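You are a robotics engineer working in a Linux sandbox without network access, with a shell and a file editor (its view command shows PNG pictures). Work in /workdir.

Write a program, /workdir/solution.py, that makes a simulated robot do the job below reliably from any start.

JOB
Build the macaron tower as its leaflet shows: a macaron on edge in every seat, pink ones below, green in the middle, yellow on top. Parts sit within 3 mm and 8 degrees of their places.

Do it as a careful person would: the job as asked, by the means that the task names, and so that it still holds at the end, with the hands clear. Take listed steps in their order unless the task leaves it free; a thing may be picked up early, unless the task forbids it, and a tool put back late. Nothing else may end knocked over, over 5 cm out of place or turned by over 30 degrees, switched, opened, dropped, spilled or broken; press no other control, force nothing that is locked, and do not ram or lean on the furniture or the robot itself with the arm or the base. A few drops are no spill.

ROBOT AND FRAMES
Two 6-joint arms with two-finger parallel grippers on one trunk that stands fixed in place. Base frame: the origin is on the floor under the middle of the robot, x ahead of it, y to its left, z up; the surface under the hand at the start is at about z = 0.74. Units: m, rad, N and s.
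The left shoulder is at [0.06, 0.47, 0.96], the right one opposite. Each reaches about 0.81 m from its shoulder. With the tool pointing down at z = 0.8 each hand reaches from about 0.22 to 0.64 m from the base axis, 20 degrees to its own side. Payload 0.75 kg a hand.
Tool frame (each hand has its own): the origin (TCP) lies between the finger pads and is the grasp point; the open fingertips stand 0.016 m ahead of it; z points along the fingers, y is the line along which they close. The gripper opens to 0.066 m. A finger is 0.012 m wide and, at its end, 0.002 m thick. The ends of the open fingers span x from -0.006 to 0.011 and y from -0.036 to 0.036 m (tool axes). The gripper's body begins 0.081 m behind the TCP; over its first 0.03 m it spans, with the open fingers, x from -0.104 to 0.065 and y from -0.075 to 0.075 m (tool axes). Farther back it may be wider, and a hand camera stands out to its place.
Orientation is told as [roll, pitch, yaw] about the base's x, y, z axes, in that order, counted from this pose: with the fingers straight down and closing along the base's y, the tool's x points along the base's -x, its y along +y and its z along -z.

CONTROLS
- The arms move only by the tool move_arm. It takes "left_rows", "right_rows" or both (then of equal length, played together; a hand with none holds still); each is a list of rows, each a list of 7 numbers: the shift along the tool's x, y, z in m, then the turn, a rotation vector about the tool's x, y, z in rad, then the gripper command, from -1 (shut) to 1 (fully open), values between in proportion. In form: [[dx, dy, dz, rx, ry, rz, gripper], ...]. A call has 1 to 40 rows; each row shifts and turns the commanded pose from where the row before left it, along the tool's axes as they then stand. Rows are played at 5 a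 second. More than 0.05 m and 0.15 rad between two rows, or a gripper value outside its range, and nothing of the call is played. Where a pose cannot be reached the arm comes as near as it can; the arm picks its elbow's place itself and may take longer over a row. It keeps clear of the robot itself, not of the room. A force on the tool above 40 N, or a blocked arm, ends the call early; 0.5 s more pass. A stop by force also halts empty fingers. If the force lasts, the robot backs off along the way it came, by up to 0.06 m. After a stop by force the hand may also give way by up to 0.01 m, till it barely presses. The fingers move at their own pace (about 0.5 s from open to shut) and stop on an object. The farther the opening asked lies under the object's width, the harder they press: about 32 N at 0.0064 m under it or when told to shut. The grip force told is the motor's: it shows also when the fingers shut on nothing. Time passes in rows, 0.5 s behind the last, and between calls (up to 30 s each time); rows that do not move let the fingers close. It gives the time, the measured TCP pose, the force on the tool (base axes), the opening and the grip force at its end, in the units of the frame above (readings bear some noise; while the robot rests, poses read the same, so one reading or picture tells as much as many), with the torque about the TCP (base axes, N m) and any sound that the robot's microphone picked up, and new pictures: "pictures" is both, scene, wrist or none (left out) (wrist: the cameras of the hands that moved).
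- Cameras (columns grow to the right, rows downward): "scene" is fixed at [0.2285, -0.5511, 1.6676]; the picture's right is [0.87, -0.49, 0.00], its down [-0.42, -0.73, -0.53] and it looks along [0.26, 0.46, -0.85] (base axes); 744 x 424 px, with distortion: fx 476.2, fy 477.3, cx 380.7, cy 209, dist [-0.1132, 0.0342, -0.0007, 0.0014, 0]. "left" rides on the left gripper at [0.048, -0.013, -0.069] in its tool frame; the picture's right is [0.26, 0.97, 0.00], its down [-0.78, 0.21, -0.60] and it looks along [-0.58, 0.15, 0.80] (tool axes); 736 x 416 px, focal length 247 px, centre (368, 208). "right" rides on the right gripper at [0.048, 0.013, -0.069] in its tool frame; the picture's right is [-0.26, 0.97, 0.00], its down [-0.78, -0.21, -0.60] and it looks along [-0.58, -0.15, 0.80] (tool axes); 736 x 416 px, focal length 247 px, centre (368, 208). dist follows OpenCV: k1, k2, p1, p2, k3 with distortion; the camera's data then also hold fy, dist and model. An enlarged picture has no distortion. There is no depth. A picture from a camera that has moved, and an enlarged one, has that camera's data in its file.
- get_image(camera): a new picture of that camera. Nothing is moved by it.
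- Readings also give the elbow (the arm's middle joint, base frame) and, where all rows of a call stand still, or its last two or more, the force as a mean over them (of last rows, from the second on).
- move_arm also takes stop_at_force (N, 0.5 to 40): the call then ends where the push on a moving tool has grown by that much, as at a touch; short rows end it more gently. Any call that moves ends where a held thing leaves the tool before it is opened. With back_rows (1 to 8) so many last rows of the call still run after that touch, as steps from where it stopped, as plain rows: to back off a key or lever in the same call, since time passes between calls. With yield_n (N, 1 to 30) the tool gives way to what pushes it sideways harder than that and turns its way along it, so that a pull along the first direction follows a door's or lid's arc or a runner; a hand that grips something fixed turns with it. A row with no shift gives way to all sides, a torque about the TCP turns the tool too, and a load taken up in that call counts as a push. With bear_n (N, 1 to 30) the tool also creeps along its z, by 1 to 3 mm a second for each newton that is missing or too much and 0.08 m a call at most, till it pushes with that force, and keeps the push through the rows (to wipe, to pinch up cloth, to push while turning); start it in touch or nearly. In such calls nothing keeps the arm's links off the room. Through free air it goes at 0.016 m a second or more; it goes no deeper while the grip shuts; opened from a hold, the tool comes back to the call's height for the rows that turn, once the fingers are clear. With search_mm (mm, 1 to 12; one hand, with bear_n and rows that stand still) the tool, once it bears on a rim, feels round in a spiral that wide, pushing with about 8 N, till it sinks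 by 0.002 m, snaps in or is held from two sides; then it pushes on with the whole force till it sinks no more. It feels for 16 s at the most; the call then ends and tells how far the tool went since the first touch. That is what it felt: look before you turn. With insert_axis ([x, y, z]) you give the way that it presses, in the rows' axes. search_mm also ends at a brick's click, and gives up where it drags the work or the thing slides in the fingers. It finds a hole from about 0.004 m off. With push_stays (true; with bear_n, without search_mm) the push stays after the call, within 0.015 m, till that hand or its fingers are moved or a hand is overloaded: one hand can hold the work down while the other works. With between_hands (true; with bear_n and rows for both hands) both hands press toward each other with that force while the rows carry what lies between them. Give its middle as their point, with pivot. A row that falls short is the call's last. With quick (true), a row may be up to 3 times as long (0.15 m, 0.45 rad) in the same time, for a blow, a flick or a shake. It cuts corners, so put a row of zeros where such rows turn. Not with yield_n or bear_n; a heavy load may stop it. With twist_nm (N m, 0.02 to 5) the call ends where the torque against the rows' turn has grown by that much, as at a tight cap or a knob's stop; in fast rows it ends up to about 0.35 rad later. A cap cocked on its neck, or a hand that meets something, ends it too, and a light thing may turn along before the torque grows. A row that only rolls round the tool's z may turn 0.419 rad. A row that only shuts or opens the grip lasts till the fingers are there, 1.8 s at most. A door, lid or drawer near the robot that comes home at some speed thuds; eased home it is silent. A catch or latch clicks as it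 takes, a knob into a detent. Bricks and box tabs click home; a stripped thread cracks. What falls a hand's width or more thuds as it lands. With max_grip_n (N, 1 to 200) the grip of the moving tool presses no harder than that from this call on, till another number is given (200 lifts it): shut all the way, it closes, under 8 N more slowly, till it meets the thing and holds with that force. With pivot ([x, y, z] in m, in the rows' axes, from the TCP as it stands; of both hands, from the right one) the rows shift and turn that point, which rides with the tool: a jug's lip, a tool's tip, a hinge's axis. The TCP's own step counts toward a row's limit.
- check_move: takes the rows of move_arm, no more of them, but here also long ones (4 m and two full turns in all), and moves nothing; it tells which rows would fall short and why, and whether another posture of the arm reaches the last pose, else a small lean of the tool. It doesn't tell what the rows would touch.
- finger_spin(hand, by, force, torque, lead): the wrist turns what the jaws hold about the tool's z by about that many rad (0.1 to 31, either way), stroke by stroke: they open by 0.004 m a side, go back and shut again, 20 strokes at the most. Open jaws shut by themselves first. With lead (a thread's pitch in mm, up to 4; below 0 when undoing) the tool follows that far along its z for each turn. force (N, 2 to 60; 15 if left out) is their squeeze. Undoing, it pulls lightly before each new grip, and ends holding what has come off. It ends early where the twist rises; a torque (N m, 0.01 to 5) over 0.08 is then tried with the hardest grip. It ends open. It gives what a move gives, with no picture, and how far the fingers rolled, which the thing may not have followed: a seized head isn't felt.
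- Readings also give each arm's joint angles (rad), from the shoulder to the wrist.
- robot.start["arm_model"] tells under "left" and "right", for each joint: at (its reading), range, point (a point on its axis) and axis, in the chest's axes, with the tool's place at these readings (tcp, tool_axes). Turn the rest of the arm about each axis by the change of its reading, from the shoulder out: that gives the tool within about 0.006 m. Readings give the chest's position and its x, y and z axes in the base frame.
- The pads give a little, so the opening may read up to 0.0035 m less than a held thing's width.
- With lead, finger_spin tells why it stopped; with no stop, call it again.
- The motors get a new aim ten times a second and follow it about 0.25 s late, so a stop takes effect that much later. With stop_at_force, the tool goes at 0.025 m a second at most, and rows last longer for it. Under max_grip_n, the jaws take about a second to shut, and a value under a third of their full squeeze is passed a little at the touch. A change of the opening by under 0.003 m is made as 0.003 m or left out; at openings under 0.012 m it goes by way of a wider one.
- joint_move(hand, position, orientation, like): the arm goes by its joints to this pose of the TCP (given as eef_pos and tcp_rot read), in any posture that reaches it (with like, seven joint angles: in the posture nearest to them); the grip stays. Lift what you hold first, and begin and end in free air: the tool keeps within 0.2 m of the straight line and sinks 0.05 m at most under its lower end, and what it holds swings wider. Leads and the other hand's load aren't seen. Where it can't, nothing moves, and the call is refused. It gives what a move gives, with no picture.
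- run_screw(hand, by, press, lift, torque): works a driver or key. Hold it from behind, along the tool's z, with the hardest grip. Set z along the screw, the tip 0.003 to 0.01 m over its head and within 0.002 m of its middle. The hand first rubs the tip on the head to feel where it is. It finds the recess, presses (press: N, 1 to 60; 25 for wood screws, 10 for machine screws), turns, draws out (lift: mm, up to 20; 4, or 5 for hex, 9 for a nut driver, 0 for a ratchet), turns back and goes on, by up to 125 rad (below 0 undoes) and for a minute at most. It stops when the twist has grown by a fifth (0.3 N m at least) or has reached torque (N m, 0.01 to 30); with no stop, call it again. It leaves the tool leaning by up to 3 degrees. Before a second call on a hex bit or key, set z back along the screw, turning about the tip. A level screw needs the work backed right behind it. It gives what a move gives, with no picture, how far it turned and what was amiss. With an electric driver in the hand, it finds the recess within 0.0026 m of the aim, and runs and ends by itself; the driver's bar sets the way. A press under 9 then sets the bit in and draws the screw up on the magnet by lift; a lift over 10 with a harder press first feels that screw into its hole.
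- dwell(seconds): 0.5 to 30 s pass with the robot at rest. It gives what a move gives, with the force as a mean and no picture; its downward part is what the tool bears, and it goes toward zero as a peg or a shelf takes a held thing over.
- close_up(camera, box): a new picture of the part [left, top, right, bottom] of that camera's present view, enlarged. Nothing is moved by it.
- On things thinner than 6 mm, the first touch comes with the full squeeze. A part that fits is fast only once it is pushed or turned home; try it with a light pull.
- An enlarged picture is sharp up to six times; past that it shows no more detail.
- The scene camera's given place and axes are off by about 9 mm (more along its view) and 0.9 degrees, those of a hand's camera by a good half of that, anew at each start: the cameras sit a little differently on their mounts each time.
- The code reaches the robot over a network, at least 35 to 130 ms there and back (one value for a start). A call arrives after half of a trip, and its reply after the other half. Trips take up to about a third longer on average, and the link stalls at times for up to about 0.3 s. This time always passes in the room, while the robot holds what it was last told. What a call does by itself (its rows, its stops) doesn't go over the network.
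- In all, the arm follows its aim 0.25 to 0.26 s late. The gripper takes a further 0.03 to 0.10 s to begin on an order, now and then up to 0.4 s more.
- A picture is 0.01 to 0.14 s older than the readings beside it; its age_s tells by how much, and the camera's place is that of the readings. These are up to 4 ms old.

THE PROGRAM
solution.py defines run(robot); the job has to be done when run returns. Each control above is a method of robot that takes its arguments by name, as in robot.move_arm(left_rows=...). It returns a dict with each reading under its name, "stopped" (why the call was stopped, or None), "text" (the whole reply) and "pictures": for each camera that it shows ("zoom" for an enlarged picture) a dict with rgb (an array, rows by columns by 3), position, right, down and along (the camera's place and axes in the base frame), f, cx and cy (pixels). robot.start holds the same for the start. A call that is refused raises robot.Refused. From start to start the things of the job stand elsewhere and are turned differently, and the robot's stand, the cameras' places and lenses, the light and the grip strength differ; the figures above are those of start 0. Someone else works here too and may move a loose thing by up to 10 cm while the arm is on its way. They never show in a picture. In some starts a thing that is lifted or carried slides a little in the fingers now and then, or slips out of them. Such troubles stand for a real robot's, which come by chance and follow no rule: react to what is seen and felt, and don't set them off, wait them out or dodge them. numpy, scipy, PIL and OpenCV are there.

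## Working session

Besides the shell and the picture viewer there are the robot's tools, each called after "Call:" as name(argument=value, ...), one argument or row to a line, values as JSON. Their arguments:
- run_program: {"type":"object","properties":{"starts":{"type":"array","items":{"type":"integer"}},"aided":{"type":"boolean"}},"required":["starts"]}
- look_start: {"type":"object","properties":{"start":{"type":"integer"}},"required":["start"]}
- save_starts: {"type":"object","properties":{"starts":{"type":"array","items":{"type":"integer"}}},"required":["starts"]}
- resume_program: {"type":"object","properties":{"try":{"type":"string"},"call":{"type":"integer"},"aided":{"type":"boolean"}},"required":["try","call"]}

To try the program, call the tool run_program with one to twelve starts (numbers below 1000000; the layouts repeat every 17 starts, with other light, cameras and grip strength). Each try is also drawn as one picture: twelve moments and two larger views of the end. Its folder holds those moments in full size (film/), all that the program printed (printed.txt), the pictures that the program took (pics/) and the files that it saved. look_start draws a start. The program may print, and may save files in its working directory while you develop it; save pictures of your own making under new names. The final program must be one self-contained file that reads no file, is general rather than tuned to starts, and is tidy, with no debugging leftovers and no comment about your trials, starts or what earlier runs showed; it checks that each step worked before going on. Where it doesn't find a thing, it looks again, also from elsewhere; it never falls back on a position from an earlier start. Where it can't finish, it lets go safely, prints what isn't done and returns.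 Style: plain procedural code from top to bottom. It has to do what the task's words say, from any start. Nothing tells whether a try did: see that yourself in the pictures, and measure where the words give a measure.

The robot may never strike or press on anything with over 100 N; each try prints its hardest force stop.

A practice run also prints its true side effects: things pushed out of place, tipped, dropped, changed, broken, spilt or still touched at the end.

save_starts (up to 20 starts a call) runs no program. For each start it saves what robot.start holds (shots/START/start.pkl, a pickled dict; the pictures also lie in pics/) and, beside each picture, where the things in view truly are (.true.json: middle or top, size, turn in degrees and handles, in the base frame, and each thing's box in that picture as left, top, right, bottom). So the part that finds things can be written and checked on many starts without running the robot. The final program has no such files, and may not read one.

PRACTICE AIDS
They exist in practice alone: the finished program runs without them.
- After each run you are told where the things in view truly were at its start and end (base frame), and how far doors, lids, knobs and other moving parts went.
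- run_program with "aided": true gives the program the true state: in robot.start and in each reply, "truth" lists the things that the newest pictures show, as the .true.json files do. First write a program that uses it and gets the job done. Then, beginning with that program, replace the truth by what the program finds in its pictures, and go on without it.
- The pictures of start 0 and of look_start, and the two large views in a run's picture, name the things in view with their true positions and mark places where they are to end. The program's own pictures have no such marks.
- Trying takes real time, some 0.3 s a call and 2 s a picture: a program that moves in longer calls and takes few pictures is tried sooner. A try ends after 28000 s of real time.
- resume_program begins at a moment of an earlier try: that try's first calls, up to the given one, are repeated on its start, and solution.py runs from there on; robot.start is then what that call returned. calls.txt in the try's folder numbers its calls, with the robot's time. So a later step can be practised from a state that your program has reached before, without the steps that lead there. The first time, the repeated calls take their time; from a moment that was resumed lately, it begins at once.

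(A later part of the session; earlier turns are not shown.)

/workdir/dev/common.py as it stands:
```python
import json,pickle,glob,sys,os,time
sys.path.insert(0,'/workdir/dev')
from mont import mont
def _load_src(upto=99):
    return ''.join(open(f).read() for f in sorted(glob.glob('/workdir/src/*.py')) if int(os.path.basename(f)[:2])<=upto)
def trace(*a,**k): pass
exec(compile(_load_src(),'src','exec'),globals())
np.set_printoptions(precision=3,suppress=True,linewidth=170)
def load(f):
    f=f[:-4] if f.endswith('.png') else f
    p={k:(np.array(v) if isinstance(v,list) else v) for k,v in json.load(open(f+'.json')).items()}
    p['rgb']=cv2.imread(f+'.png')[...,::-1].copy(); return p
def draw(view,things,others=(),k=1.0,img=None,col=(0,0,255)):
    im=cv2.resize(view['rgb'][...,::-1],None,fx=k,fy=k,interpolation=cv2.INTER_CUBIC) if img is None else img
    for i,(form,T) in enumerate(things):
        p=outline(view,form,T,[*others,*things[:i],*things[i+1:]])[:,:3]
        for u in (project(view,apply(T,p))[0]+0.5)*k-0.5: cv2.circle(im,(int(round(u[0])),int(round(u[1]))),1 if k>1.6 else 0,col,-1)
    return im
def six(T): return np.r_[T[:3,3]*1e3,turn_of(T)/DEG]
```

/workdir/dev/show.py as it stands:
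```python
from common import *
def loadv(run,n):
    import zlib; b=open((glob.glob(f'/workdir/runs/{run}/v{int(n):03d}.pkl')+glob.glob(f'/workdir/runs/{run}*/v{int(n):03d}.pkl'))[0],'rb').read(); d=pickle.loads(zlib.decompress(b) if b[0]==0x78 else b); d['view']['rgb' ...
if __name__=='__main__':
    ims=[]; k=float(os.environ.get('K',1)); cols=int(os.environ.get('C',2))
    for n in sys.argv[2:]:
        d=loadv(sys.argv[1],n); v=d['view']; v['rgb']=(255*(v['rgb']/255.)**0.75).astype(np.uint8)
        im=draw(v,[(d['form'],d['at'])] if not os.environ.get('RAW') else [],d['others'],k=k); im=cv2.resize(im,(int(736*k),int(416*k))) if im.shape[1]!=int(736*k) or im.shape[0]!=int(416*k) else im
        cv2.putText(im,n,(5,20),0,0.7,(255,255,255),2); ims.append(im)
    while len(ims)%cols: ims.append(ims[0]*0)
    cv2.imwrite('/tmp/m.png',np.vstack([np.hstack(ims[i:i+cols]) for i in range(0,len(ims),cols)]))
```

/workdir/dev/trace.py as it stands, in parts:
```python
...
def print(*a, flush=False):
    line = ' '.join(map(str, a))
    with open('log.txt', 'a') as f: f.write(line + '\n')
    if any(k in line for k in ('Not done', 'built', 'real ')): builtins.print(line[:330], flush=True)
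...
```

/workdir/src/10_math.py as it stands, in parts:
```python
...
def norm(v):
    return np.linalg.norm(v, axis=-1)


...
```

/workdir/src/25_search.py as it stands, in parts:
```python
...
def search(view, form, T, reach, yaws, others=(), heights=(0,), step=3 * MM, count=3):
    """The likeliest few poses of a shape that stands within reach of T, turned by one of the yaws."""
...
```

Call:
run_program(
  starts=[17,18,19,20,21,22,23,24],
  aided=true,
)

```text
start 17: the program ran to its end; ended at 1650 s after 863 calls; force stops 0; side effects: none; picture: runs/025_start17/film.png
truly, at the start (base frame, m): tower base middle [0.624, -0.096, 0.78], turned 93.0 degrees; middle tier middle [0.73, 0.193, 0.774], turned -57.0 degrees; top tier middle [0.683, -0.309, 0.779], turned -111.0 degrees; macaron middle [0.441, 0.192, 0.768], turned -152.0 degrees; macaron middle [0.491, 0.1, 0.768], turned -152.0 degrees; macaron middle [0.506, 0.168, 0.768], turned -152.0 degrees; macaron middle [0.522, 0.236, 0.768], turned -151.0 degrees; macaron middle [0.547, 0.19, 0.768], turned -151.0 degrees; macaron middle [0.443, -0.386, 0.768], turned -143.0 degrees; macaron middle [0.449, -0.317, 0.768], turned -143.0 degrees; macaron middle [0.511, -0.4, 0.768], turned -143.0 degrees; macaron middle [0.548, -0.373, 0.768], turned -143.0 degrees; macaron middle [0.466, 0.146, 0.768], turned -152.0 degrees; macaron middle [0.531, 0.122, 0.768], turned -152.0 degrees; macaron middle [0.571, 0.144, 0.768], turned -152.0 degrees; macaron middle [0.412, -0.344, 0.768], turned -143.0 degrees
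truly, at the end (base frame, m): tower base middle [0.336, -0.036, 0.78], turned 98.0 degrees; middle tier middle [0.73, 0.193, 0.774], turned -57.0 degrees; top tier middle [0.683, -0.309, 0.779], turned -111.0 degrees; macaron middle [0.288, 0.026, 0.779], turned 124.0 degrees; macaron middle [0.339, 0.042, 0.779], turned 97.0 degrees; macaron middle [0.388, 0.021, 0.779], turned 70.0 degrees; macaron middle [0.414, -0.026, 0.779], turned -29.0 degrees; macaron middle [0.26, -0.02, 0.779], turned -174.0 degrees; macaron middle [0.36, -0.11, 0.778], turned -72.0 degrees; macaron middle [0.402, -0.078, 0.779], turned 18.0 degrees; macaron middle [0.307, -0.108, 0.778], turned -114.0 degrees; macaron middle [0.55, -0.375, 0.767], turned 108.0 degrees; macaron middle [0.466, 0.146, 0.768], turned -152.0 degrees; macaron middle [0.531, 0.123, 0.768], turned -152.0 degrees; macaron middle [0.571, 0.144, 0.768], turned -152.0 degrees; macaron middle [0.411, -0.343, 0.768], turned -143.0 degrees
Not done: the pink macarons, the middle tier, the green macarons, the top tier, the yellow macarons.
real 2427 s, cpu 727 s

start 18: the program ran to its end; ended at 2025 s after 1268 calls; force stops 0; side effects: none; picture: runs/025_start18/film.png
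truly, at the start (base frame, m): tower base middle [0.379, -0.075, 0.78], turned 71.0 degrees; middle tier middle [0.718, 0.164, 0.774], turned -72.0 degrees; top tier middle [0.673, -0.334, 0.779], turned -107.0 degrees; macaron middle [0.46, 0.226, 0.768], turned -166.0 degrees; macaron middle [0.484, 0.125, 0.768], turned -167.0 degrees; macaron middle [0.517, 0.186, 0.768], turned -166.0 degrees; macaron middle [0.549, 0.247, 0.768], turned -166.0 degrees; macaron middle [0.562, 0.197, 0.768], turned -166.0 degrees; macaron middle [0.465, -0.367, 0.768], turned -176.0 degrees; macaron middle [0.507, -0.312, 0.768], turned -176.0 degrees; macaron middle [0.514, -0.416, 0.768], turned -176.0 degrees; macaron middle [0.56, -0.413, 0.768], turned -176.0 degrees; macaron middle [0.472, 0.175, 0.768], turned -166.0 degrees; macaron middle [0.529, 0.135, 0.768], turned -166.0 degrees; macaron middle [0.574, 0.146, 0.768], turned -166.0 degrees; macaron middle [0.461, -0.315, 0.768], turned -176.0 degrees
truly, at the end (base frame, m): tower base middle [0.348, -0.019, 0.78], turned 69.0 degrees; middle tier middle [0.348, -0.019, 0.842], turned -52.0 degrees; top tier middle [0.348, -0.019, 0.903], turned -51.0 degrees; macaron middle [0.389, 0.048, 0.778], turned 59.0 degrees; macaron middle [0.336, 0.057, 0.778], turned 100.0 degrees; macaron middle [0.29, 0.032, 0.778], turned 139.0 degrees; macaron middle [0.271, -0.018, 0.778], turned 179.0 degrees; macaron middle [0.422, 0.006, 0.778], turned 18.0 degrees; macaron middle [0.333, -0.095, 0.778], turned -101.0 degrees; macaron middle [0.288, -0.068, 0.778], turned -141.0 degrees; macaron middle [0.386, -0.087, 0.778], turned -61.0 degrees; macaron middle [0.421, -0.047, 0.778], turned 56.0 degrees; macaron middle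 [0.368, 0.031, 0.834], turned 68.0 degrees; macaron middle [0.315, 0.023, 0.834], turned -170.0 degrees; macaron middle [0.401, -0.011, 0.834], turned -54.0 degrees; macaron middle [0.382, -0.061, 0.835], turned -34.0 degrees
The tower is built.
real 2916 s, cpu 566 s

start 19: the program ran to its end; ended at 1813 s after 1139 calls; force stops 0; side effects: none; picture: runs/025_start19/film.png
truly, at the start (base frame, m): tower base middle [0.364, -0.013, 0.78], turned -103.0 degrees; middle tier middle [0.694, 0.295, 0.774], turned 144.0 degrees; top tier middle [0.637, -0.168, 0.779], turned -116.0 degrees; macaron middle [0.383, 0.292, 0.768], turned -178.0 degrees; macaron middle [0.386, 0.188, 0.768], turned -179.0 degrees; macaron middle [0.43, 0.242, 0.768], turned -178.0 degrees; macaron middle [0.475, 0.295, 0.768], turned -178.0 degrees; macaron middle [0.476, 0.243, 0.768], turned -178.0 degrees; macaron middle [0.413, -0.266, 0.768], turned 168.0 degrees; macaron middle [0.469, -0.225, 0.768], turned 168.0 degrees; macaron middle [0.448, -0.327, 0.768], turned 168.0 degrees; macaron middle [0.493, -0.336, 0.768], turned 168.0 degrees; macaron middle [0.384, 0.24, 0.768], turned -178.0 degrees; macaron middle [0.432, 0.19, 0.768], turned -178.0 degrees; macaron middle [0.478, 0.191, 0.768], turned -178.0 degrees; macaron middle [0.424, -0.215, 0.768], turned 168.0 degrees
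truly, at the end (base frame, m): tower base middle [0.364, -0.013, 0.78], turned -103.0 degrees; middle tier middle [0.365, -0.013, 0.842], turned 137.0 degrees; top tier middle [0.365, -0.013, 0.903], turned -103.0 degrees; macaron middle [0.318, 0.049, 0.778], turned 123.0 degrees; macaron middle [0.368, 0.065, 0.778], turned 94.0 degrees; macaron middle [0.417, 0.044, 0.778], turned 47.0 degrees; macaron middle [0.441, -0.003, 0.779], turned -77.0 degrees; macaron middle [0.289, 0.004, 0.778], turned 167.0 degrees; macaron middle [0.388, -0.087, 0.779], turned -37.0 degrees; macaron middle [0.43, -0.055, 0.779], turned 21.0 degrees; macaron middle [0.335, -0.084, 0.779], turned -5.0 degrees; macaron middle [0.295, -0.048, 0.779], turned -177.0 degrees; macaron middle [0.377, 0.039, 0.835], turned 46.0 degrees; macaron middle [0.326, 0.023, 0.834], turned 137.0 degrees; macaron middle [0.416, 0.003, 0.834], turned 23.0 degrees; macaron middle [0.353, -0.065, 0.835], turned -52.0 degrees
The tower is built.
real 2410 s, cpu 481 s

start 20: the program ran to its end; ended at 1494 s after 788 calls; force stops 0; side effects: none; picture: runs/025_start20/film.png
truly, at the start (base frame, m): tower base middle [0.512, -0.006, 0.78], turned -116.0 degrees; middle tier middle [0.744, 0.269, 0.774], turned -1.0 degrees; top tier middle [0.647, -0.24, 0.779], turned -102.0 degrees; macaron middle [0.422, 0.313, 0.768], turned 175.0 degrees; macaron middle [0.413, 0.21, 0.768], turned 175.0 degrees; macaron middle [0.463, 0.257, 0.768], turned 175.0 degrees; macaron middle [0.514, 0.305, 0.768], turned 175.0 degrees; macaron middle [0.509, 0.253, 0.768], turned 175.0 degrees; macaron middle [0.435, -0.268, 0.768], turned 170.0 degrees; macaron middle [0.49, -0.225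, 0.768], turned 170.0 degrees; macaron middle [0.472, -0.327, 0.768], turned 170.0 degrees; macaron middle [0.517, -0.335, 0.768], turned 170.0 degrees; macaron middle [0.418, 0.262, 0.768], turned 175.0 degrees; macaron middle [0.459, 0.206, 0.768], turned 175.0 degrees; macaron middle [0.504, 0.201, 0.768], turned 175.0 degrees; macaron middle [0.445, -0.217, 0.768], turned 170.0 degrees
truly, at the end (base frame, m): tower base middle [0.358, -0.009, 0.78], turned -121.0 degrees; middle tier middle [0.359, -0.005, 0.844], turned 0.0 degrees; top tier middle [0.647, -0.24, 0.779], turned -102.0 degrees; macaron middle [0.385, 0.064, 0.778], turned 64.0 degrees; macaron middle [0.332, 0.064, 0.779], turned 94.0 degrees; macaron middle [0.425, 0.029, 0.779], turned 7.0 degrees; macaron middle [0.434, -0.023, 0.779], turned -49.0 degrees; macaron middle [0.291, 0.03, 0.778], turned 157.0 degrees; macaron middle [0.357, -0.087, 0.778], turned -90.0 degrees; macaron middle [0.307, -0.068, 0.778], turned -128.0 degrees; macaron middle [0.407, -0.069, 0.779], turned -60.0 degrees; macaron middle [0.281, -0.022, 0.778], turned -169.0 degrees; macaron middle [0.332, 0.04, 0.831], turned 171.0 degrees; macaron middle [0.386, 0.041, 0.829], turned -19.0 degrees; macaron middle [0.412, -0.006, 0.834], turned -40.0 degrees; macaron middle [0.711, 0.027, 0.761], turned 37.0 degrees
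Not done: the green macarons, the top tier, the yellow macarons.
real 2279 s, cpu 618 s

start 21: the program ran to its end; ended at 1139 s after 704 calls; force stops 0; side effects: none; picture: runs/025_start21/film.png
truly, at the start (base frame, m): tower base middle [0.535, 0.028, 0.78], turned 102.0 degrees; middle tier middle [0.739, 0.259, 0.774], turned 90.0 degrees; top tier middle [0.616, -0.228, 0.779], turned -131.0 degrees; macaron middle [0.384, 0.33, 0.768], turned 169.0 degrees; macaron middle [0.364, 0.228, 0.768], turned 169.0 degrees; macaron middle [0.419, 0.271, 0.768], turned 169.0 degrees; macaron middle [0.474, 0.313, 0.768], turned 169.0 degrees; macaron middle [0.464, 0.262, 0.768], turned 169.0 degrees; macaron middle [0.392, -0.273, 0.768], turned -170.0 degrees; macaron middle [0.428, -0.214, 0.768], turned -170.0 degrees; macaron middle [0.446, -0.316, 0.768], turned -170.0 degrees; macaron middle [0.491, -0.309, 0.768], turned -170.0 degrees; macaron middle [0.374, 0.279, 0.768], turned 169.0 degrees; macaron middle [0.41, 0.22, 0.768], turned 169.0 degrees; macaron middle [0.455, 0.211, 0.768], turned 169.0 degrees; macaron middle [0.383, -0.222, 0.768], turned -170.0 degrees
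truly, at the end (base frame, m): tower base middle [0.343, 0.004, 0.78], turned 109.0 degrees; middle tier middle [0.344, 0.004, 0.842], turned -11.0 degrees; top tier middle [0.616, -0.228, 0.779], turned -131.0 degrees; macaron middle [0.383, 0.071, 0.779], turned 52.0 degrees; macaron middle [0.331, 0.081, 0.778], turned -19.0 degrees; macaron middle [0.285, 0.055, 0.778], turned 146.0 degrees; macaron middle [0.266, 0.006, 0.778], turned -178.0 degrees; macaron middle [0.416, 0.029, 0.778], turned 109.0 degrees; macaron middle [0.328, -0.072, 0.778], turned -101.0 degrees; macaron middle [0.283, -0.044, 0.778], turned -141.0 degrees; macaron middle [0.381, -0.064, 0.778], turned -58.0 degrees; macaron middle [0.416, -0.024, 0.778], turned -21.0 degrees; macaron middle [0.377, 0.284, 0.768], turned -101.0 degrees; macaron middle [0.41, 0.219, 0.768], turned -10.0 degrees; macaron middle [0.455, 0.211, 0.768], turned -10.0 degrees; macaron middle [0.383, -0.222, 0.768], turned -67.0 degrees
Not done: the green macarons, the top tier, the yellow macarons.
real 1592 s, cpu 339 s

start 22: the program ran to its end; ended at 1325 s after 808 calls; force stops 0; side effects: tower pink1 on the floor; picture: runs/025_start22/film.png
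truly, at the start (base frame, m): tower base middle [0.422, 0.065, 0.78], turned 63.0 degrees; middle tier middle [0.758, 0.362, 0.774], turned -45.0 degrees; top tier middle [0.661, -0.202, 0.779], turned 88.0 degrees; macaron middle [0.493, 0.401, 0.768], turned 176.0 degrees; macaron middle [0.486, 0.297, 0.768], turned 176.0 degrees; macaron middle [0.535, 0.346, 0.768], turned 176.0 degrees; macaron middle [0.585, 0.395, 0.768], turned 176.0 degrees; macaron middle [0.581, 0.343, 0.768], turned 176.0 degrees; macaron middle [0.464, -0.233, 0.768], turned 175.0 degrees; macaron middle [0.514, -0.185, 0.768], turned 175.0 degrees; macaron middle [0.505, -0.288, 0.768], turned 175.0 degrees; macaron middle [0.551, -0.292, 0.768], turned 175.0 degrees; macaron middle [0.489, 0.349, 0.768], turned 176.0 degrees; macaron middle [0.532, 0.294, 0.768], turned 176.0 degrees; macaron middle [0.578, 0.291, 0.768], turned 176.0 degrees; macaron middle [0.468, -0.181, 0.768], turned 175.0 degrees
truly, at the end (base frame, m): tower base middle [0.349, 0.014, 0.78], turned 60.0 degrees; middle tier middle [0.758, 0.362, 0.774], turned -45.0 degrees; top tier middle [0.661, -0.202, 0.779], turned 88.0 degrees; macaron middle [0.894, 1.351, 0.021], turned -78.0 degrees; macaron middle [0.349, 0.091, 0.778], turned 92.0 degrees; macaron middle [0.321, -0.011, 0.766], turned 16.0 degrees; macaron middle [0.584, 0.395, 0.768], turned 176.0 degrees; macaron middle [0.399, 0.073, 0.779], turned 29.0 degrees; macaron middle [0.464, -0.233, 0.768], turned 175.0 degrees; macaron middle [0.514, -0.185, 0.768], turned 175.0 degrees; macaron middle [0.505, -0.288, 0.768], turned 175.0 degrees; macaron middle [0.551, -0.292, 0.768], turned 175.0 degrees; macaron middle [0.489, 0.349, 0.768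], turned 176.0 degrees; macaron middle [0.532, 0.294, 0.768], turned 176.0 degrees; macaron middle [0.578, 0.291, 0.768], turned -4.0 degrees; macaron middle [0.468, -0.181, 0.768], turned 175.0 degrees
Not done: the pink macarons, the middle tier, the green macarons, the top tier, the yellow macarons.
real 2071 s, cpu 595 s

start 23: the program ran to its end; ended at 846 s after 481 calls; force stops 0; side effects: none; picture: runs/025_start23/film.png
truly, at the start (base frame, m): tower base middle [0.556, -0.035, 0.78], turned 112.0 degrees; middle tier middle [0.775, 0.236, 0.774], turned -98.0 degrees; top tier middle [0.684, -0.322, 0.779], turned 69.0 degrees; macaron middle [0.454, 0.29, 0.768], turned 180.0 degrees; macaron middle [0.454, 0.186, 0.768], turned 180.0 degrees; macaron middle [0.5, 0.238, 0.768], turned 180.0 degrees; macaron middle [0.546, 0.29, 0.768], turned 180.0 degrees; macaron middle [0.546, 0.238, 0.768], turned 180.0 degrees; macaron middle [0.407, -0.287, 0.768], turned 158.0 degrees; macaron middle [0.469, -0.256, 0.768], turned 158.0 degrees; macaron middle [0.43, -0.352, 0.768], turned 158.0 degrees; macaron middle [0.473, -0.369, 0.768], turned 158.0 degrees; macaron middle [0.454, 0.238, 0.768], turned 180.0 degrees; macaron middle [0.5, 0.186, 0.768], turned 180.0 degrees; macaron middle [0.546, 0.186, 0.768], turned 180.0 degrees; macaron middle [0.426, -0.239, 0.768], turned 158.0 degrees
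truly, at the end (base frame, m): tower base middle [0.341, 0.002, 0.78], turned 114.0 degrees; middle tier middle [0.775, 0.236, 0.774], turned -98.0 degrees; top tier middle [0.684, -0.322, 0.779], turned 69.0 degrees; macaron middle [0.375, 0.072, 0.778], turned 71.0 degrees; macaron middle [0.322, 0.077, 0.779], turned 91.0 degrees; macaron middle [0.278, 0.047, 0.778], turned 148.0 degrees; macaron middle [0.264, -0.004, 0.779], turned -165.0 degrees; macaron middle [0.412, 0.034, 0.778], turned 25.0 degrees; macaron middle [0.333, -0.075, 0.779], turned -104.0 degrees; macaron middle [0.285, -0.052, 0.779], turned 166.0 degrees; macaron middle [0.385, -0.062, 0.778], turned -52.0 degrees; macaron middle [0.416, -0.019, 0.779], turned -5.0 degrees; macaron middle [0.5, 0.186, 0.768], turned 179.0 degrees; macaron middle [0.546, 0.186, 0.768], turned 178.0 degrees; macaron middle [0.426, -0.239, 0.768], turned -22.0 degrees; macaron middle [0.45, -0.304, 0.768], turned 158.0 degrees
Not done: the middle tier, the green macarons, the top tier, the yellow macarons.
real 1198 s, cpu 239 s

start 24: the program ran to its end; ended at 819 s after 398 calls; force stops 0; side effects: none; picture: runs/025_start24/film.png
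truly, at the start (base frame, m): tower base middle [0.414, -0.11, 0.78], turned 168.0 degrees; middle tier middle [0.699, 0.169, 0.774], turned -66.0 degrees; top tier middle [0.68, -0.373, 0.779], turned 78.0 degrees; macaron middle [0.462, 0.228, 0.768], turned 179.0 degrees; macaron middle [0.46, 0.124, 0.768], turned 179.0 degrees; macaron middle [0.507, 0.175, 0.768], turned 179.0 degrees; macaron middle [0.554, 0.226, 0.768], turned 179.0 degrees; macaron middle [0.553, 0.174, 0.768], turned 179.0 degrees; macaron middle [0.397, -0.346, 0.768], turned -176.0 degrees; macaron middle [0.439, -0.29, 0.768], turned -176.0 degrees; macaron middle [0.447, -0.394, 0.768], turned -176.0 degrees; macaron middle [0.493, -0.391, 0.768], turned -176.0 degrees; macaron middle [0.461, 0.176, 0.768], turned 179.0 degrees; macaron middle [0.506, 0.123, 0.768], turned 179.0 degrees; macaron middle [0.552, 0.122, 0.768], turned 179.0 degrees; macaron middle [0.394, -0.294, 0.768], turned -176.0 degrees
truly, at the end (base frame, m): tower base middle [0.332, -0.008, 0.78], turned 171.0 degrees; middle tier middle [0.699, 0.169, 0.774], turned -66.0 degrees; top tier middle [0.68, -0.373, 0.779], turned 78.0 degrees; macaron middle [0.344, 0.069, 0.779], turned 89.0 degrees; macaron middle [0.391, 0.043, 0.778], turned 42.0 degrees; macaron middle [0.75, -0.054, 0.751], turned -78.0 degrees; macaron middle [0.397, -0.346, 0.768], turned -176.0 degrees; macaron middle [0.439, -0.29, 0.768], turned -176.0 degrees; macaron middle [0.447, -0.394, 0.768], turned -176.0 degrees; macaron middle [0.493, -0.391, 0.768], turned -176.0 degrees; macaron middle [0.461, 0.176, 0.768], turned 172.0 degrees; macaron middle [0.506, 0.123, 0.768], turned 92.0 degrees; macaron middle [0.552, 0.122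, 0.768], turned 92.0 degrees; macaron middle [0.394, -0.294, 0.768], turned -176.0 degrees; macaron middle [0.443, -0.342, 0.768], turned -176.0 degrees; macaron middle [0.489, -0.339, 0.768], turned -176.0 degrees
Not done: the pink macarons, the middle tier, the green macarons, the top tier, the yellow macarons.
real 1330 s, cpu 350 s
```

```bash
cd /workdir && for r in 17 18 19 20 21 22 23 24; do echo == $r; grep -E "DROP|BADLY|BLOCKED|FAILED|left the tool|out of reach|LOST|MOVED.* [3-9]$|inf" runs/025_start$r/log.txt | cut -c1-110 | head -24; done
```

```text
== 17
 317  513s DROP 1 17 [ 0.51  -0.397  0.884] 
 318  516s PUT FAILED 0 [513.1 -395.9 885.7 | 56.8 -169.8 -0.6] 
 318  516s LOST [ 0.513 -0.396  0.856] 
 429  687s BLOCKED [-1.0 -6.0 -3.5 | 0.5 -0.6 0.1] 
 436  707s BLOCKED [-2.1 -6.7 -8.1 | 1.0 -0.9 0.2] 
 438  708s TAKE FAILED 
 461  768s BLOCKED [0.4 -8.6 -7.0 | 1.0 -0.6 0.1] 
 472  791s BLOCKED [-1.2 -3.7 -7.3 | 0.5 -0.3 0.2] 
 474  792s TAKE FAILED 
 494  835s TAKE FAILED 
 509  870s TAKE FAILED 
 546  955s BLOCKED [-2.0 -3.1 -7.6 | 0.7 -0.7 0.0] 
 550  965s BLOCKED [-2.5 -5.6 -7.3 | 0.7 -0.9 0.2] 
 552  966s TAKE FAILED 
 598 1065s BLOCKED [-0.6 -8.2 -7.7 | 0.9 -0.7 0.3] 
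 611 1091s TAKE FAILED 
 633 1137s BLOCKED [0.3 -8.1 -7.2 | 1.0 -0.5 0.2] 
 640 1155s BLOCKED [-0.5 -8.1 -7.7 | 0.9 -0.8 0.3] 
 642 1157s TAKE FAILED 
 664 1210s BLOCKED [-0.2 -6.5 -8.1 | 0.8 -0.7 0.2] 
 688 1265s BLOCKED [-0.7 -8.1 -7.3 | 0.8 -0.8 0.4] 
 690 1266s TAKE FAILED 
 724 1344s BLOCKED [-1.4 -3.6 -7.1 | 0.5 -0.6 0.2] 
 735 1368s BLOCKED [-1.3 -2.6 -8.0 | 0.4 -0.4 -0.0] 
== 18
 412  649s DROP 18 19 [ 0.4   -0.034  0.89 ] 
 413  652s PUT FAILED 0 [399.0 -35.2 891.0 | -98.2 143.9 -12.3] 
 413  652s LOST [ 0.404 -0.037  0.861] 
 631      MOVED middle tier [0.349, -0.019, 0.842] -51.0 -> [0.346, -0.016, 0.844] -50.0 8
 726      MOVED middle tier [0.349, -0.016, 0.843] -51.0 -> [0.348, -0.022, 0.843] -51.0 6
 730 1147s BADLY SEATED middle tier 3 
 730 1147s LOST [ 0.325 -0.05   0.871] 
 792      MOVED middle tier [0.349, -0.018, 0.842] -51.0 -> [0.348, -0.023, 0.844] -50.0 8
 839 1326s DROP 10 21 [ 0.472 -0.162  0.947] 
 840 1328s PUT FAILED 0 [472.3 -162.7 946.1 | -57.7 -164.9 -0.4] 
 840 1328s LOST [ 0.47  -0.162  0.916] 
 969 1554s !!! stopped in row 8 (right hand): the held thing left the tool; the commanded pose is now the meas
 969 1554s TIER FAILED 0 [670.8 -333.4 965.7 | 2.6 159.2 0.4] 
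1207 1919s BLOCKED [-1.1 -1.8 -15.7 | 0.6 0.3 0.1] 
1215 1929s PUT FAILED 0.0406 [365.2 -19.4 930.9 | 176.0 -31.9 9.7] 
== 19
 186  328s DROP 13 21 [0.448 0.072 0.889] 
 187  331s PUT FAILED 0 [448.7 70.9 888.4 | -106.7 139.0 -14.5] 
 187  331s LOST [0.453 0.068 0.859] 
 241  412s LOST [0.598 0.048 0.77 ] 
 419  678s DROP 13 29 [ 0.422 -0.18   0.892] 
 420  680s PUT FAILED 0 [423.3 -179.6 891.7 | 100.8 -143.9 2.4] 
 420  680s LOST [ 0.422 -0.182  0.862] 
 619      MOVED middle tier [0.694, 0.294, 0.814] 143.0 -> [0.373, -0.02, 0.88] 134.0 3
 770      MOVED middle tier [0.365, -0.013, 0.842] 137.0 -> [0.364, -0.01, 0.843] 137.0 6
 829      MOVED middle tier [0.364, -0.013, 0.842] 137.0 -> [0.364, -0.017, 0.844] 138.0 8
== 20
 568      MOVED middle tier [0.358, -0.009, 0.842] -1.0 -> [0.359, -0.005, 0.844] 0.0 8
 568  929s DROP 23 31 [ 0.358 -0.059  0.947] 
 569  932s PUT FAILED 0 [358.6 -59.0 948.3 | 154.7 -74.2 -1.4] 
 569  932s LOST [ 0.356 -0.063  0.919] 
 605 1030s plan left 0 inf 
 605 1030s LOST [ 0.356 -0.063  0.919] 
 680 1248s TAKE FAILED 
 680 1248s LOST [ 0.648 -0.567  0.921] 
 696 1275s TAKE FAILED 
 696 1275s LOST [ 0.646 -0.576  0.922] 
 712 1302s TAKE FAILED 
 712 1302s LOST [ 0.644 -0.573  0.918] 
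== 21
  66  162s DROP 4 13 [0.362 0.144 0.892] 
  67  165s PUT FAILED 0 [363.8 142.6 892.0 | -1.7 -177.8 -7.7] 
  67  165s LOST [0.363 0.145 0.862] 
 211  406s DROP 13 15 [0.4   0.018 0.888] 
 212  408s PUT FAILED 0 [400.1 17.7 887.6 | 101.2 141.9 12.4] 
 212  408s LOST [0.405 0.02  0.858] 
 500  851s BLOCKED [-2.6 5.4 -7.1 | -0.1 -0.3 -0.1] 
 501  853s !!! stopped in row 4 (left hand): the held thing left the tool; the commanded pose is now the measu
 501  853s TAKE FAILED 
 520  880s BLOCKED [-2.5 6.7 -6.4 | -0.3 -0.2 -0.9] 
 521  882s !!! stopped in row 4 (left hand): the held thing left the tool; the commanded pose is now the measu
 521  882s TAKE FAILED 
 541  909s TAKE FAILED 
 559  934s TAKE FAILED 
 575  957s TAKE FAILED 
 593  983s TAKE FAILED 
 613 1009s TAKE FAILED 
 627 1030s TAKE FAILED 
 643 1054s TAKE FAILED 
 663 1081s TAKE FAILED 
 681 1106s TAKE FAILED 
 697 1128s TAKE FAILED 
== 22
 108  221s !!! stopped in row 3 (left hand): the held thing left the tool; the commanded pose is now the measu
 108  221s LOST [0.495 0.402 0.784] 
 112  222s !!! stopped in row 1 (left hand): the held thing left the tool; the commanded pose is now the measu
 190  353s DROP 14 17 [0.311 0.058 0.891] 
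 191  356s PUT FAILED 0 [310.8 58.0 891.8 | 62.9 -163.9 -14.5] 
 191  356s LOST [0.307 0.062 0.862] 
 216  414s BLOCKED [7.1 4.6 -6.0 | -0.6 1.0 0.1] 
 251  458s BLOCKED [6.2 4.1 -6.4 | -0.7 1.1 0.4] 
 254  459s TAKE FAILED 
 275  505s BLOCKED [8.1 1.5 -10.3 | 0.2 1.3 0.4] 
 284  518s BLOCKED [8.4 0.7 -10.3 | 0.1 0.9 -0.3] 
 287  519s TAKE FAILED 
 332  593s BLOCKED [8.5 0.8 -10.6 | 0.2 0.9 -0.5] 
 349  614s BLOCKED [8.5 0.9 -9.9 | 0.2 1.0 0.3] 
 350  616s TAKE FAILED 
 389  679s BLOCKED [5.7 3.7 -7.4 | -0.2 1.0 0.1] 
 400  694s BLOCKED [4.3 4.4 -6.1 | -0.6 0.7 0.5] 
 403  696s TAKE FAILED 
 446  769s BLOCKED [5.0 2.2 -4.1 | -0.6 0.7 0.3] 
 463  790s TAKE FAILED 
 498  849s BLOCKED [5.8 1.4 -3.3 | -0.3 1.1 -0.0] 
 511  867s BLOCKED [5.0 2.5 -3.8 | -0.3 0.8 0.2] 
 514  868s TAKE FAILED 
 561  946s BLOCKED [5.3 1.2 -4.0 | -0.1 1.0 0.3] 
== 23
 322  560s !!! stopped in row 3 (right hand): the held thing left the tool; the commanded pose is now the meas
 322  560s LOST [ 0.474 -0.259  0.786] 
== 24
 216  359s BLOCKED [2.5 2.1 3.1 | -0.1 0.5 -0.1] 
 232  380s DROP 15 19 [0.387 0.012 0.891] 
 233  382s PUT FAILED 0 [387.3 12.1 890.8 | -126.7 125.8 -22.4] 
 233  382s LOST [0.393 0.007 0.862] 
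 257  442s plan left 0 inf 
 257  442s LOST [0.393 0.007 0.862] 
 325  633s TAKE FAILED 
 325  633s LOST [ 0.441 -0.318  0.859] 
```

```bash
cd /workdir && awk '$1+0>=484 && $1+0<=560' runs/025_start21/log.txt | grep -v -i "true"| cut -c1-130
```

```text
 485  835s look rack [-0.8 2.0 0.2 | 0.9 0.3 -0.1] 0.7359 v180
 485  835s miss [2.9 4.5 -135.4 | 0.6 0.6 -0.4] 
 487  838s look rack [-1.4 1.7 0.2 | 0.1 -0.7 0.0] 0.6277 v181
 487  838s miss [-2.3 -1.1 -4.3 | -0.3 0.9 -0.2] 
 491  843s lined [0.9 -0.1 0.0 | 0.1 0.2 0.0] 
 492  843s look rack [0.6 -0.8 2.8 | 0.0 -6.6 0.0] 0.5764 v182
 492  843s miss [-6.1 1.3 -1.5 | 0.2 6.9 0.1] 
 494  845s lined [0.1 0.2 -0.4 | -0.0 -0.3 -0.0] 
 495  845s look rack [-0.8 0.9 -3.4 | -0.4 7.0 -0.1] 0.5381 v183
 495  845s miss [7.7 -1.2 1.9 | -0.5 -7.2 -0.1] 
 497  848s lined [0.2 0.1 0.3 | 0.0 -0.1 0.2] 
 498  848s look rack [-0.1 -0.1 -0.0 | 0.6 -0.4 0.1] 0.5842 v184
 498  848s miss [-0.4 1.3 0.2 | 0.6 0.3 0.3] 
 500  851s BLOCKED [-2.6 5.4 -7.1 | -0.1 -0.3 -0.1] 
 501  853s !!! stopped in row 4 (left hand): the held thing left the tool; the commanded pose is now the measured one ['stopped in
 501  853s TAKE FAILED 
 506  860s look rack [2.0 1.7 1.4 | 0.7 0.1 -0.0] 0.768 v185
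 506  860s ===== green 6 6 1 
 506  860s plan left 0 0.8488 
 509  868s look rack [-1.3 2.8 0.4 | 0.7 0.3 -0.0] 0.7399 v186
 509  868s miss [-1.2 -0.5 -137.0 | 1.0 -0.5 0.5] 
 511  871s look rack [-1.2 1.6 0.1 | 0.1 -0.5 0.1] 0.6265 v187
 511  871s miss [-3.2 -1.8 -5.1 | 0.4 0.3 0.0] 
 517  877s lined [-0.3 -0.4 0.8 | -0.1 0.0 0.3] 
 518  877s look rack [-0.3 0.0 -0.0 | 0.1 -0.1 0.0] 0.5746 v188
 518  877s miss [-0.5 0.3 0.9 | -0.1 0.1 0.2] 
 520  880s BLOCKED [-2.5 6.7 -6.4 | -0.3 -0.2 -0.9] 
 521  882s !!! stopped in row 4 (left hand): the held thing left the tool; the commanded pose is now the measured one ['stopped in
 521  882s TAKE FAILED 
 526  890s look rack [2.1 1.2 1.1 | 0.7 0.1 -0.1] 0.7692 v189
 526  890s ===== green 6 6 2 
 526  890s plan left 0 0.8487 
 529  897s look rack [-1.4 2.7 0.4 | 0.7 0.2 0.0] 0.7419 v190
 529  897s miss [-1.6 0.0 -139.0 | 0.9 -0.4 0.6] 
 531  900s look rack [-0.9 1.8 -0.1 | 0.1 -0.5 0.1] 0.6199 v191
 531  900s miss [-0.3 -1.2 -7.8 | 0.0 0.5 0.1] 
 533  902s lined [-0.9 0.1 0.0 | 0.3 -0.0 -0.5] 
 534  902s look rack [0.5 -2.0 2.5 | 0.5 -6.8 0.1] 0.5919 v192
 534  902s miss [-8.3 3.0 -1.4 | 0.8 6.9 -0.4] 
 540  909s lined [1.4 0.4 1.6 | -0.0 0.0 0.2] 
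 541  909s look rack [-0.3 9.8 13.2 | -5.2 -8.3 -0.4] 0.5908 v193
 541  909s TAKE FAILED 
 544  915s look rack [9.1 4.0 1.0 | 0.8 0.0 -0.2] 0.7702 v194
 544  915s ===== green 6 6 3 
 544  915s plan left 0 0.8485 
 547  922s look rack [-1.2 2.8 0.2 | 0.7 0.3 0.0] 0.7413 v195
 547  922s miss [-2.1 -0.1 -138.8 | 0.6 -0.4 0.0] 
 549  925s look rack [-1.0 1.6 0.1 | 0.1 -0.6 0.1] 0.6404 v196
 549  925s miss [-2.7 -1.5 -5.6 | 0.2 0.5 0.1] 
 551  927s lined [0.5 0.7 0.4 | -0.1 -0.1 -0.1] 
 552  927s look rack [0.5 -1.9 2.4 | 0.6 -7.1 0.1] 0.5793 v197
 552  927s miss [-7.1 3.9 -1.7 | 0.4 7.0 0.1] 
 558  934s lined [-0.3 0.2 -0.3 | 0.3 -0.2 0.2] 
 559  934s look rack [2.6 13.1 -10.6 | -1.1 -7.1 -0.1] 0.5436 v198
 559  934s TAKE FAILED 
```

```bash
cd /workdir && awk '$1+0>=305 && $1+0<=345' runs/025_start23/log.txt | cut -c1-150 | grep -v -i "true"; echo ...; awk '$1+0>=425' runs/025_start23/log.txt | grep -v -i "true"| cut -c1-130
```

```text
 305  533s look base [-0.3 0.2 -0.7 | -0.5 0.0 0.1] 0.7544 v096
 305  533s seated base 7 [-0.1 -0.8 -0.3 | -1.6 0.0 0.7] 0.9 1 0.8092 v097
 305  533s ===== pink 2 2 0 
 305  533s plan right 0 0.7943 
 308  541s look rack [-4.7 -0.7 2.4 | -0.1 1.4 0.3] 0.7494 v098
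 308  541s miss [-3.5 -0.7 -80.3 | -0.0 -1.3 -0.1] 
 310  544s look rack [0.2 0.3 -1.0 | 0.3 0.0 -0.2] 0.7424 v099
 310  544s miss [1.2 -0.0 -10.0 | 0.0 -0.2 0.3] 
 316  550s lined [0.2 -0.4 0.9 | -0.0 0.0 -0.3] 
 317  550s look rack [-0.0 -0.2 0.1 | -0.1 -0.0 -0.0] 0.7385 v100
 317  550s miss [0.5 -1.3 1.0 | -0.2 0.2 -0.4] 
 319  554s end [0.5 -0.9 0.4 | 0.4 0.2 0.1] 
 320  556s grip 0.0224 
 322  560s !!! stopped in row 3 (right hand): the held thing left the tool; the commanded pose is now the measured one ['stopped in row 3 (right hand)
 322  560s ===== pink 2 1 1 
 322  560s LOST [ 0.474 -0.259  0.786] 
 330  568s look base [-6.0 1.8 3.1 | -0.2 1.3 0.8] 0.6751 v101
 330  568s look top tier [4.4 -2.5 -1.5 | 0.8 0.4 0.5] 0.7814 v102
 330  568s look rack [0.7 -1.3 3.6 | -0.2 0.3 0.4] 0.8281 v103
 330  568s patches v104
 331  568s STRAY? [ 0.464 -0.262  0.777] [-0.307 -0.945 -0.111] [0.002 0.016] 0.6596 0.359 v105
 331  568s seated rack 5 [-0.6 -2.4 1.3 | 3.0 0.0 2.6] 2.3 1 0.7012 v106
 331  568s ===== pink 2 2 1 
 331  568s plan right 0 0.7985 
 334  583s look rack [-4.4 3.4 1.6 | 0.4 1.0 -0.2] 0.7241 v107
 334  583s miss [0.1 0.9 -81.6 | -0.4 1.2 0.1] 
 336  586s look rack [0.2 0.2 -0.3 | -0.0 -0.0 -0.1] 0.6555 v108
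 336  586s miss [-2.5 -1.1 -6.7 | -0.2 0.2 -0.6] 
 340  591s lined [0.5 -0.3 -0.2 | 0.1 0.0 0.1] 
 341  591s look rack [0.1 0.1 0.2 | -0.2 -0.1 -0.0] 0.6285 v109
 341  591s miss [-1.9 -1.6 -0.0 | 0.4 0.0 0.0] 
...
 425  702s look base [-0.1 -0.2 0.4 | -0.1 -0.0 0.2] 0.7246 v135
 425  702s seated base 8 [-0.0 -0.9 0.9 | 1.3 0.0 -1.2] 0.9 1 0.7628 v136
 425  702s ===== pink 0 0 0 
 428  709s look base [-3.7 -2.8 -0.1 | -0.5 0.9 0.3] 0.7431 v137
 428  709s count base [0.999 1.    1.    0.986 1.    1.    1.    1.    1.   ] 
 428  709s ===== pink 0 0 0 
 428  709s ##### the middle tier 
 432  724s look base [4.6 -18.2 1.1 | -3.1 -2.8 2.8] 0.6678 v138
 433  724s key base [0.707 0.323 0.295] v139
 435  733s look middle tier [13.4 -5.9 18.1 | -2.6 -3.0 2.5] 0.776 v140
 436  733s key middle tier [0.789 0.389] v141
 436  733s column 3.56 [0.2 -0.2 50.5 | 44.1 113.6 -25.4] 
 440  744s look base [8.9 -11.3 1.8 | -2.9 -2.7 0.1] 0.6791 v142
 441  744s key base [0.71  0.296 0.321] v143
 443  754s look middle tier [10.7 -9.7 17.8 | -3.0 -3.2 -0.0] 0.7722 v144
 444  754s key middle tier [0.772 0.467] v145
 444  754s column 3.697 [0.2 -0.2 50.5 | 44.0 113.6 -25.4] 
 448  764s look base [10.2 -11.9 -0.6 | -3.7 -2.4 -0.1] 0.6695 v146
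 449  764s key base [0.685 0.318 0.324] v147
 451  774s look middle tier [10.6 -10.2 18.4 | -2.7 -3.1 -0.1] 0.774 v148
 452  774s key middle tier [0.777 0.386] v149
 452  774s column 3.54 [0.2 -0.2 50.5 | 43.9 113.6 -25.4] 
 456  784s look base [9.2 -13.6 -0.1 | -3.5 -2.5 0.0] 0.6515 v150
 457  784s key base [0.709 0.305 0.28 ] v151
 459  794s look middle tier [10.7 -9.4 18.5 | -2.7 -3.2 0.2] 0.776 v152
 460  794s key middle tier [0.782 0.365] v153
 460  794s column 3.521 [0.2 -0.2 50.5 | 44.2 113.5 -25.5] 
 464  805s look base [8.7 -11.8 2.6 | -3.0 -2.9 0.1] 0.6802 v154
 465  805s key base [0.717 0.303 0.303] v155
 467  815s look middle tier [11.3 -9.7 18.1 | -2.8 -3.0 0.1] 0.7651 v156
 468  815s key middle tier [0.796 0.424] v157
 468  815s column 3.628 [0.2 -0.2 50.5 | 44.2 113.5 -25.5] 
 472  826s look base [11.3 -12.1 1.3 | -3.6 -3.2 -0.5] 0.6678 v158
 473  826s key base [0.709 0.325 0.32 ] v159
 475  836s look middle tier [10.3 -9.4 18.6 | -2.8 -2.9 -0.2] 0.7699 v160
 476  836s key middle tier [0.788 0.387] v161
 476  836s column 3.525 [0.2 -0.2 50.5 | 44.0 113.6 -25.4] 
 478  845s END 
```

```bash
cd /workdir/dev && K=1.2 python3 show.py 025_start21 180 181 182 184
```

```text
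(no output)
```

View /tmp/m.png

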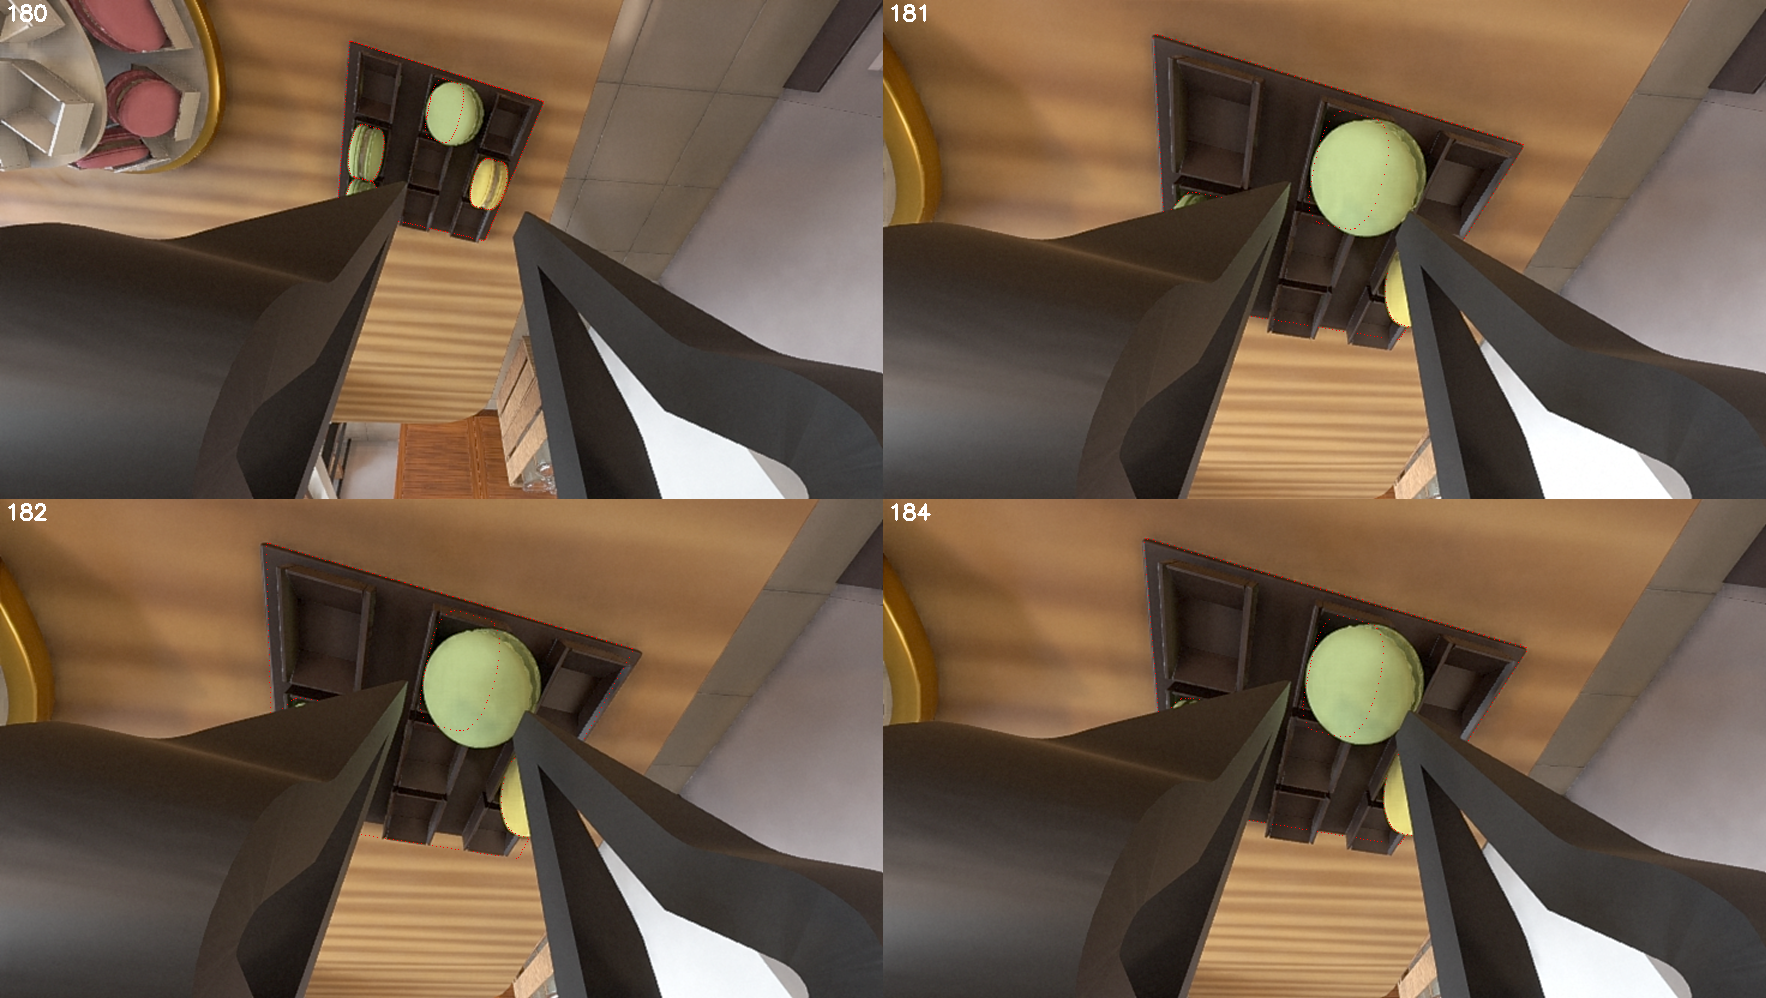

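```bash
cd /workdir && cat > dev/t_track.py <<'EOF'
"""t_track.py RUN : changes of the true macaron set, view by view"""
import re,sys,glob,pickle,zlib,numpy as np
d='/workdir/runs/'+sys.argv[1]; lo,hi=(int(sys.argv[2]),int(sys.argv[3])) if len(sys.argv)>2 else (0,9999)
seen=[]
for l in open(d+'/log.txt'):
    m=re.search(r'^ *(\d+) .* (v\d+)$',l.strip('\n'))
    if not m: continue
    t=pickle.loads(zlib.decompress(open(f'{d}/{m[2]}.pkl','rb').read()))['truth'] or []
    for x in t:
        if x['name']!='macaron': continue
        c=np.array(x['centre']); tl=min(x['tilt'],180-x['tilt'])
        normal=(abs(c[2]-0.768)<0.0015 and tl>86) or (76<tl<84) or c[2]>0.8 and tl>60
        if not normal and not any(np.linalg.norm(c-p)<0.003 and abs(tl-q)<8 for p,q in seen):
            seen.append((c,tl))
            if lo<=int(m[1])<=hi: print(m[1],m[2],c,tl,'|',l[11:50])
EOF
python3 dev/t_track.py 025_start21
```

```text
73 v016 [0.315 0.247 0.751] 0 | look base [1.2 -1.9 -0.7 | -0.4 -0.4 -0
73 v016 [0.376 0.288 0.769] 40 | look base [1.2 -1.9 -0.7 | -0.4 -0.4 -0
218 v079 [0.365 0.037 0.776] 90 | look rack [5.0 6.1 1.4 | 0.2 0.2 3.6] 0
506 v185 [0.378 0.283 0.768] 8 | look rack [2.0 1.7 1.4 | 0.7 0.1 -0.0] 
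```

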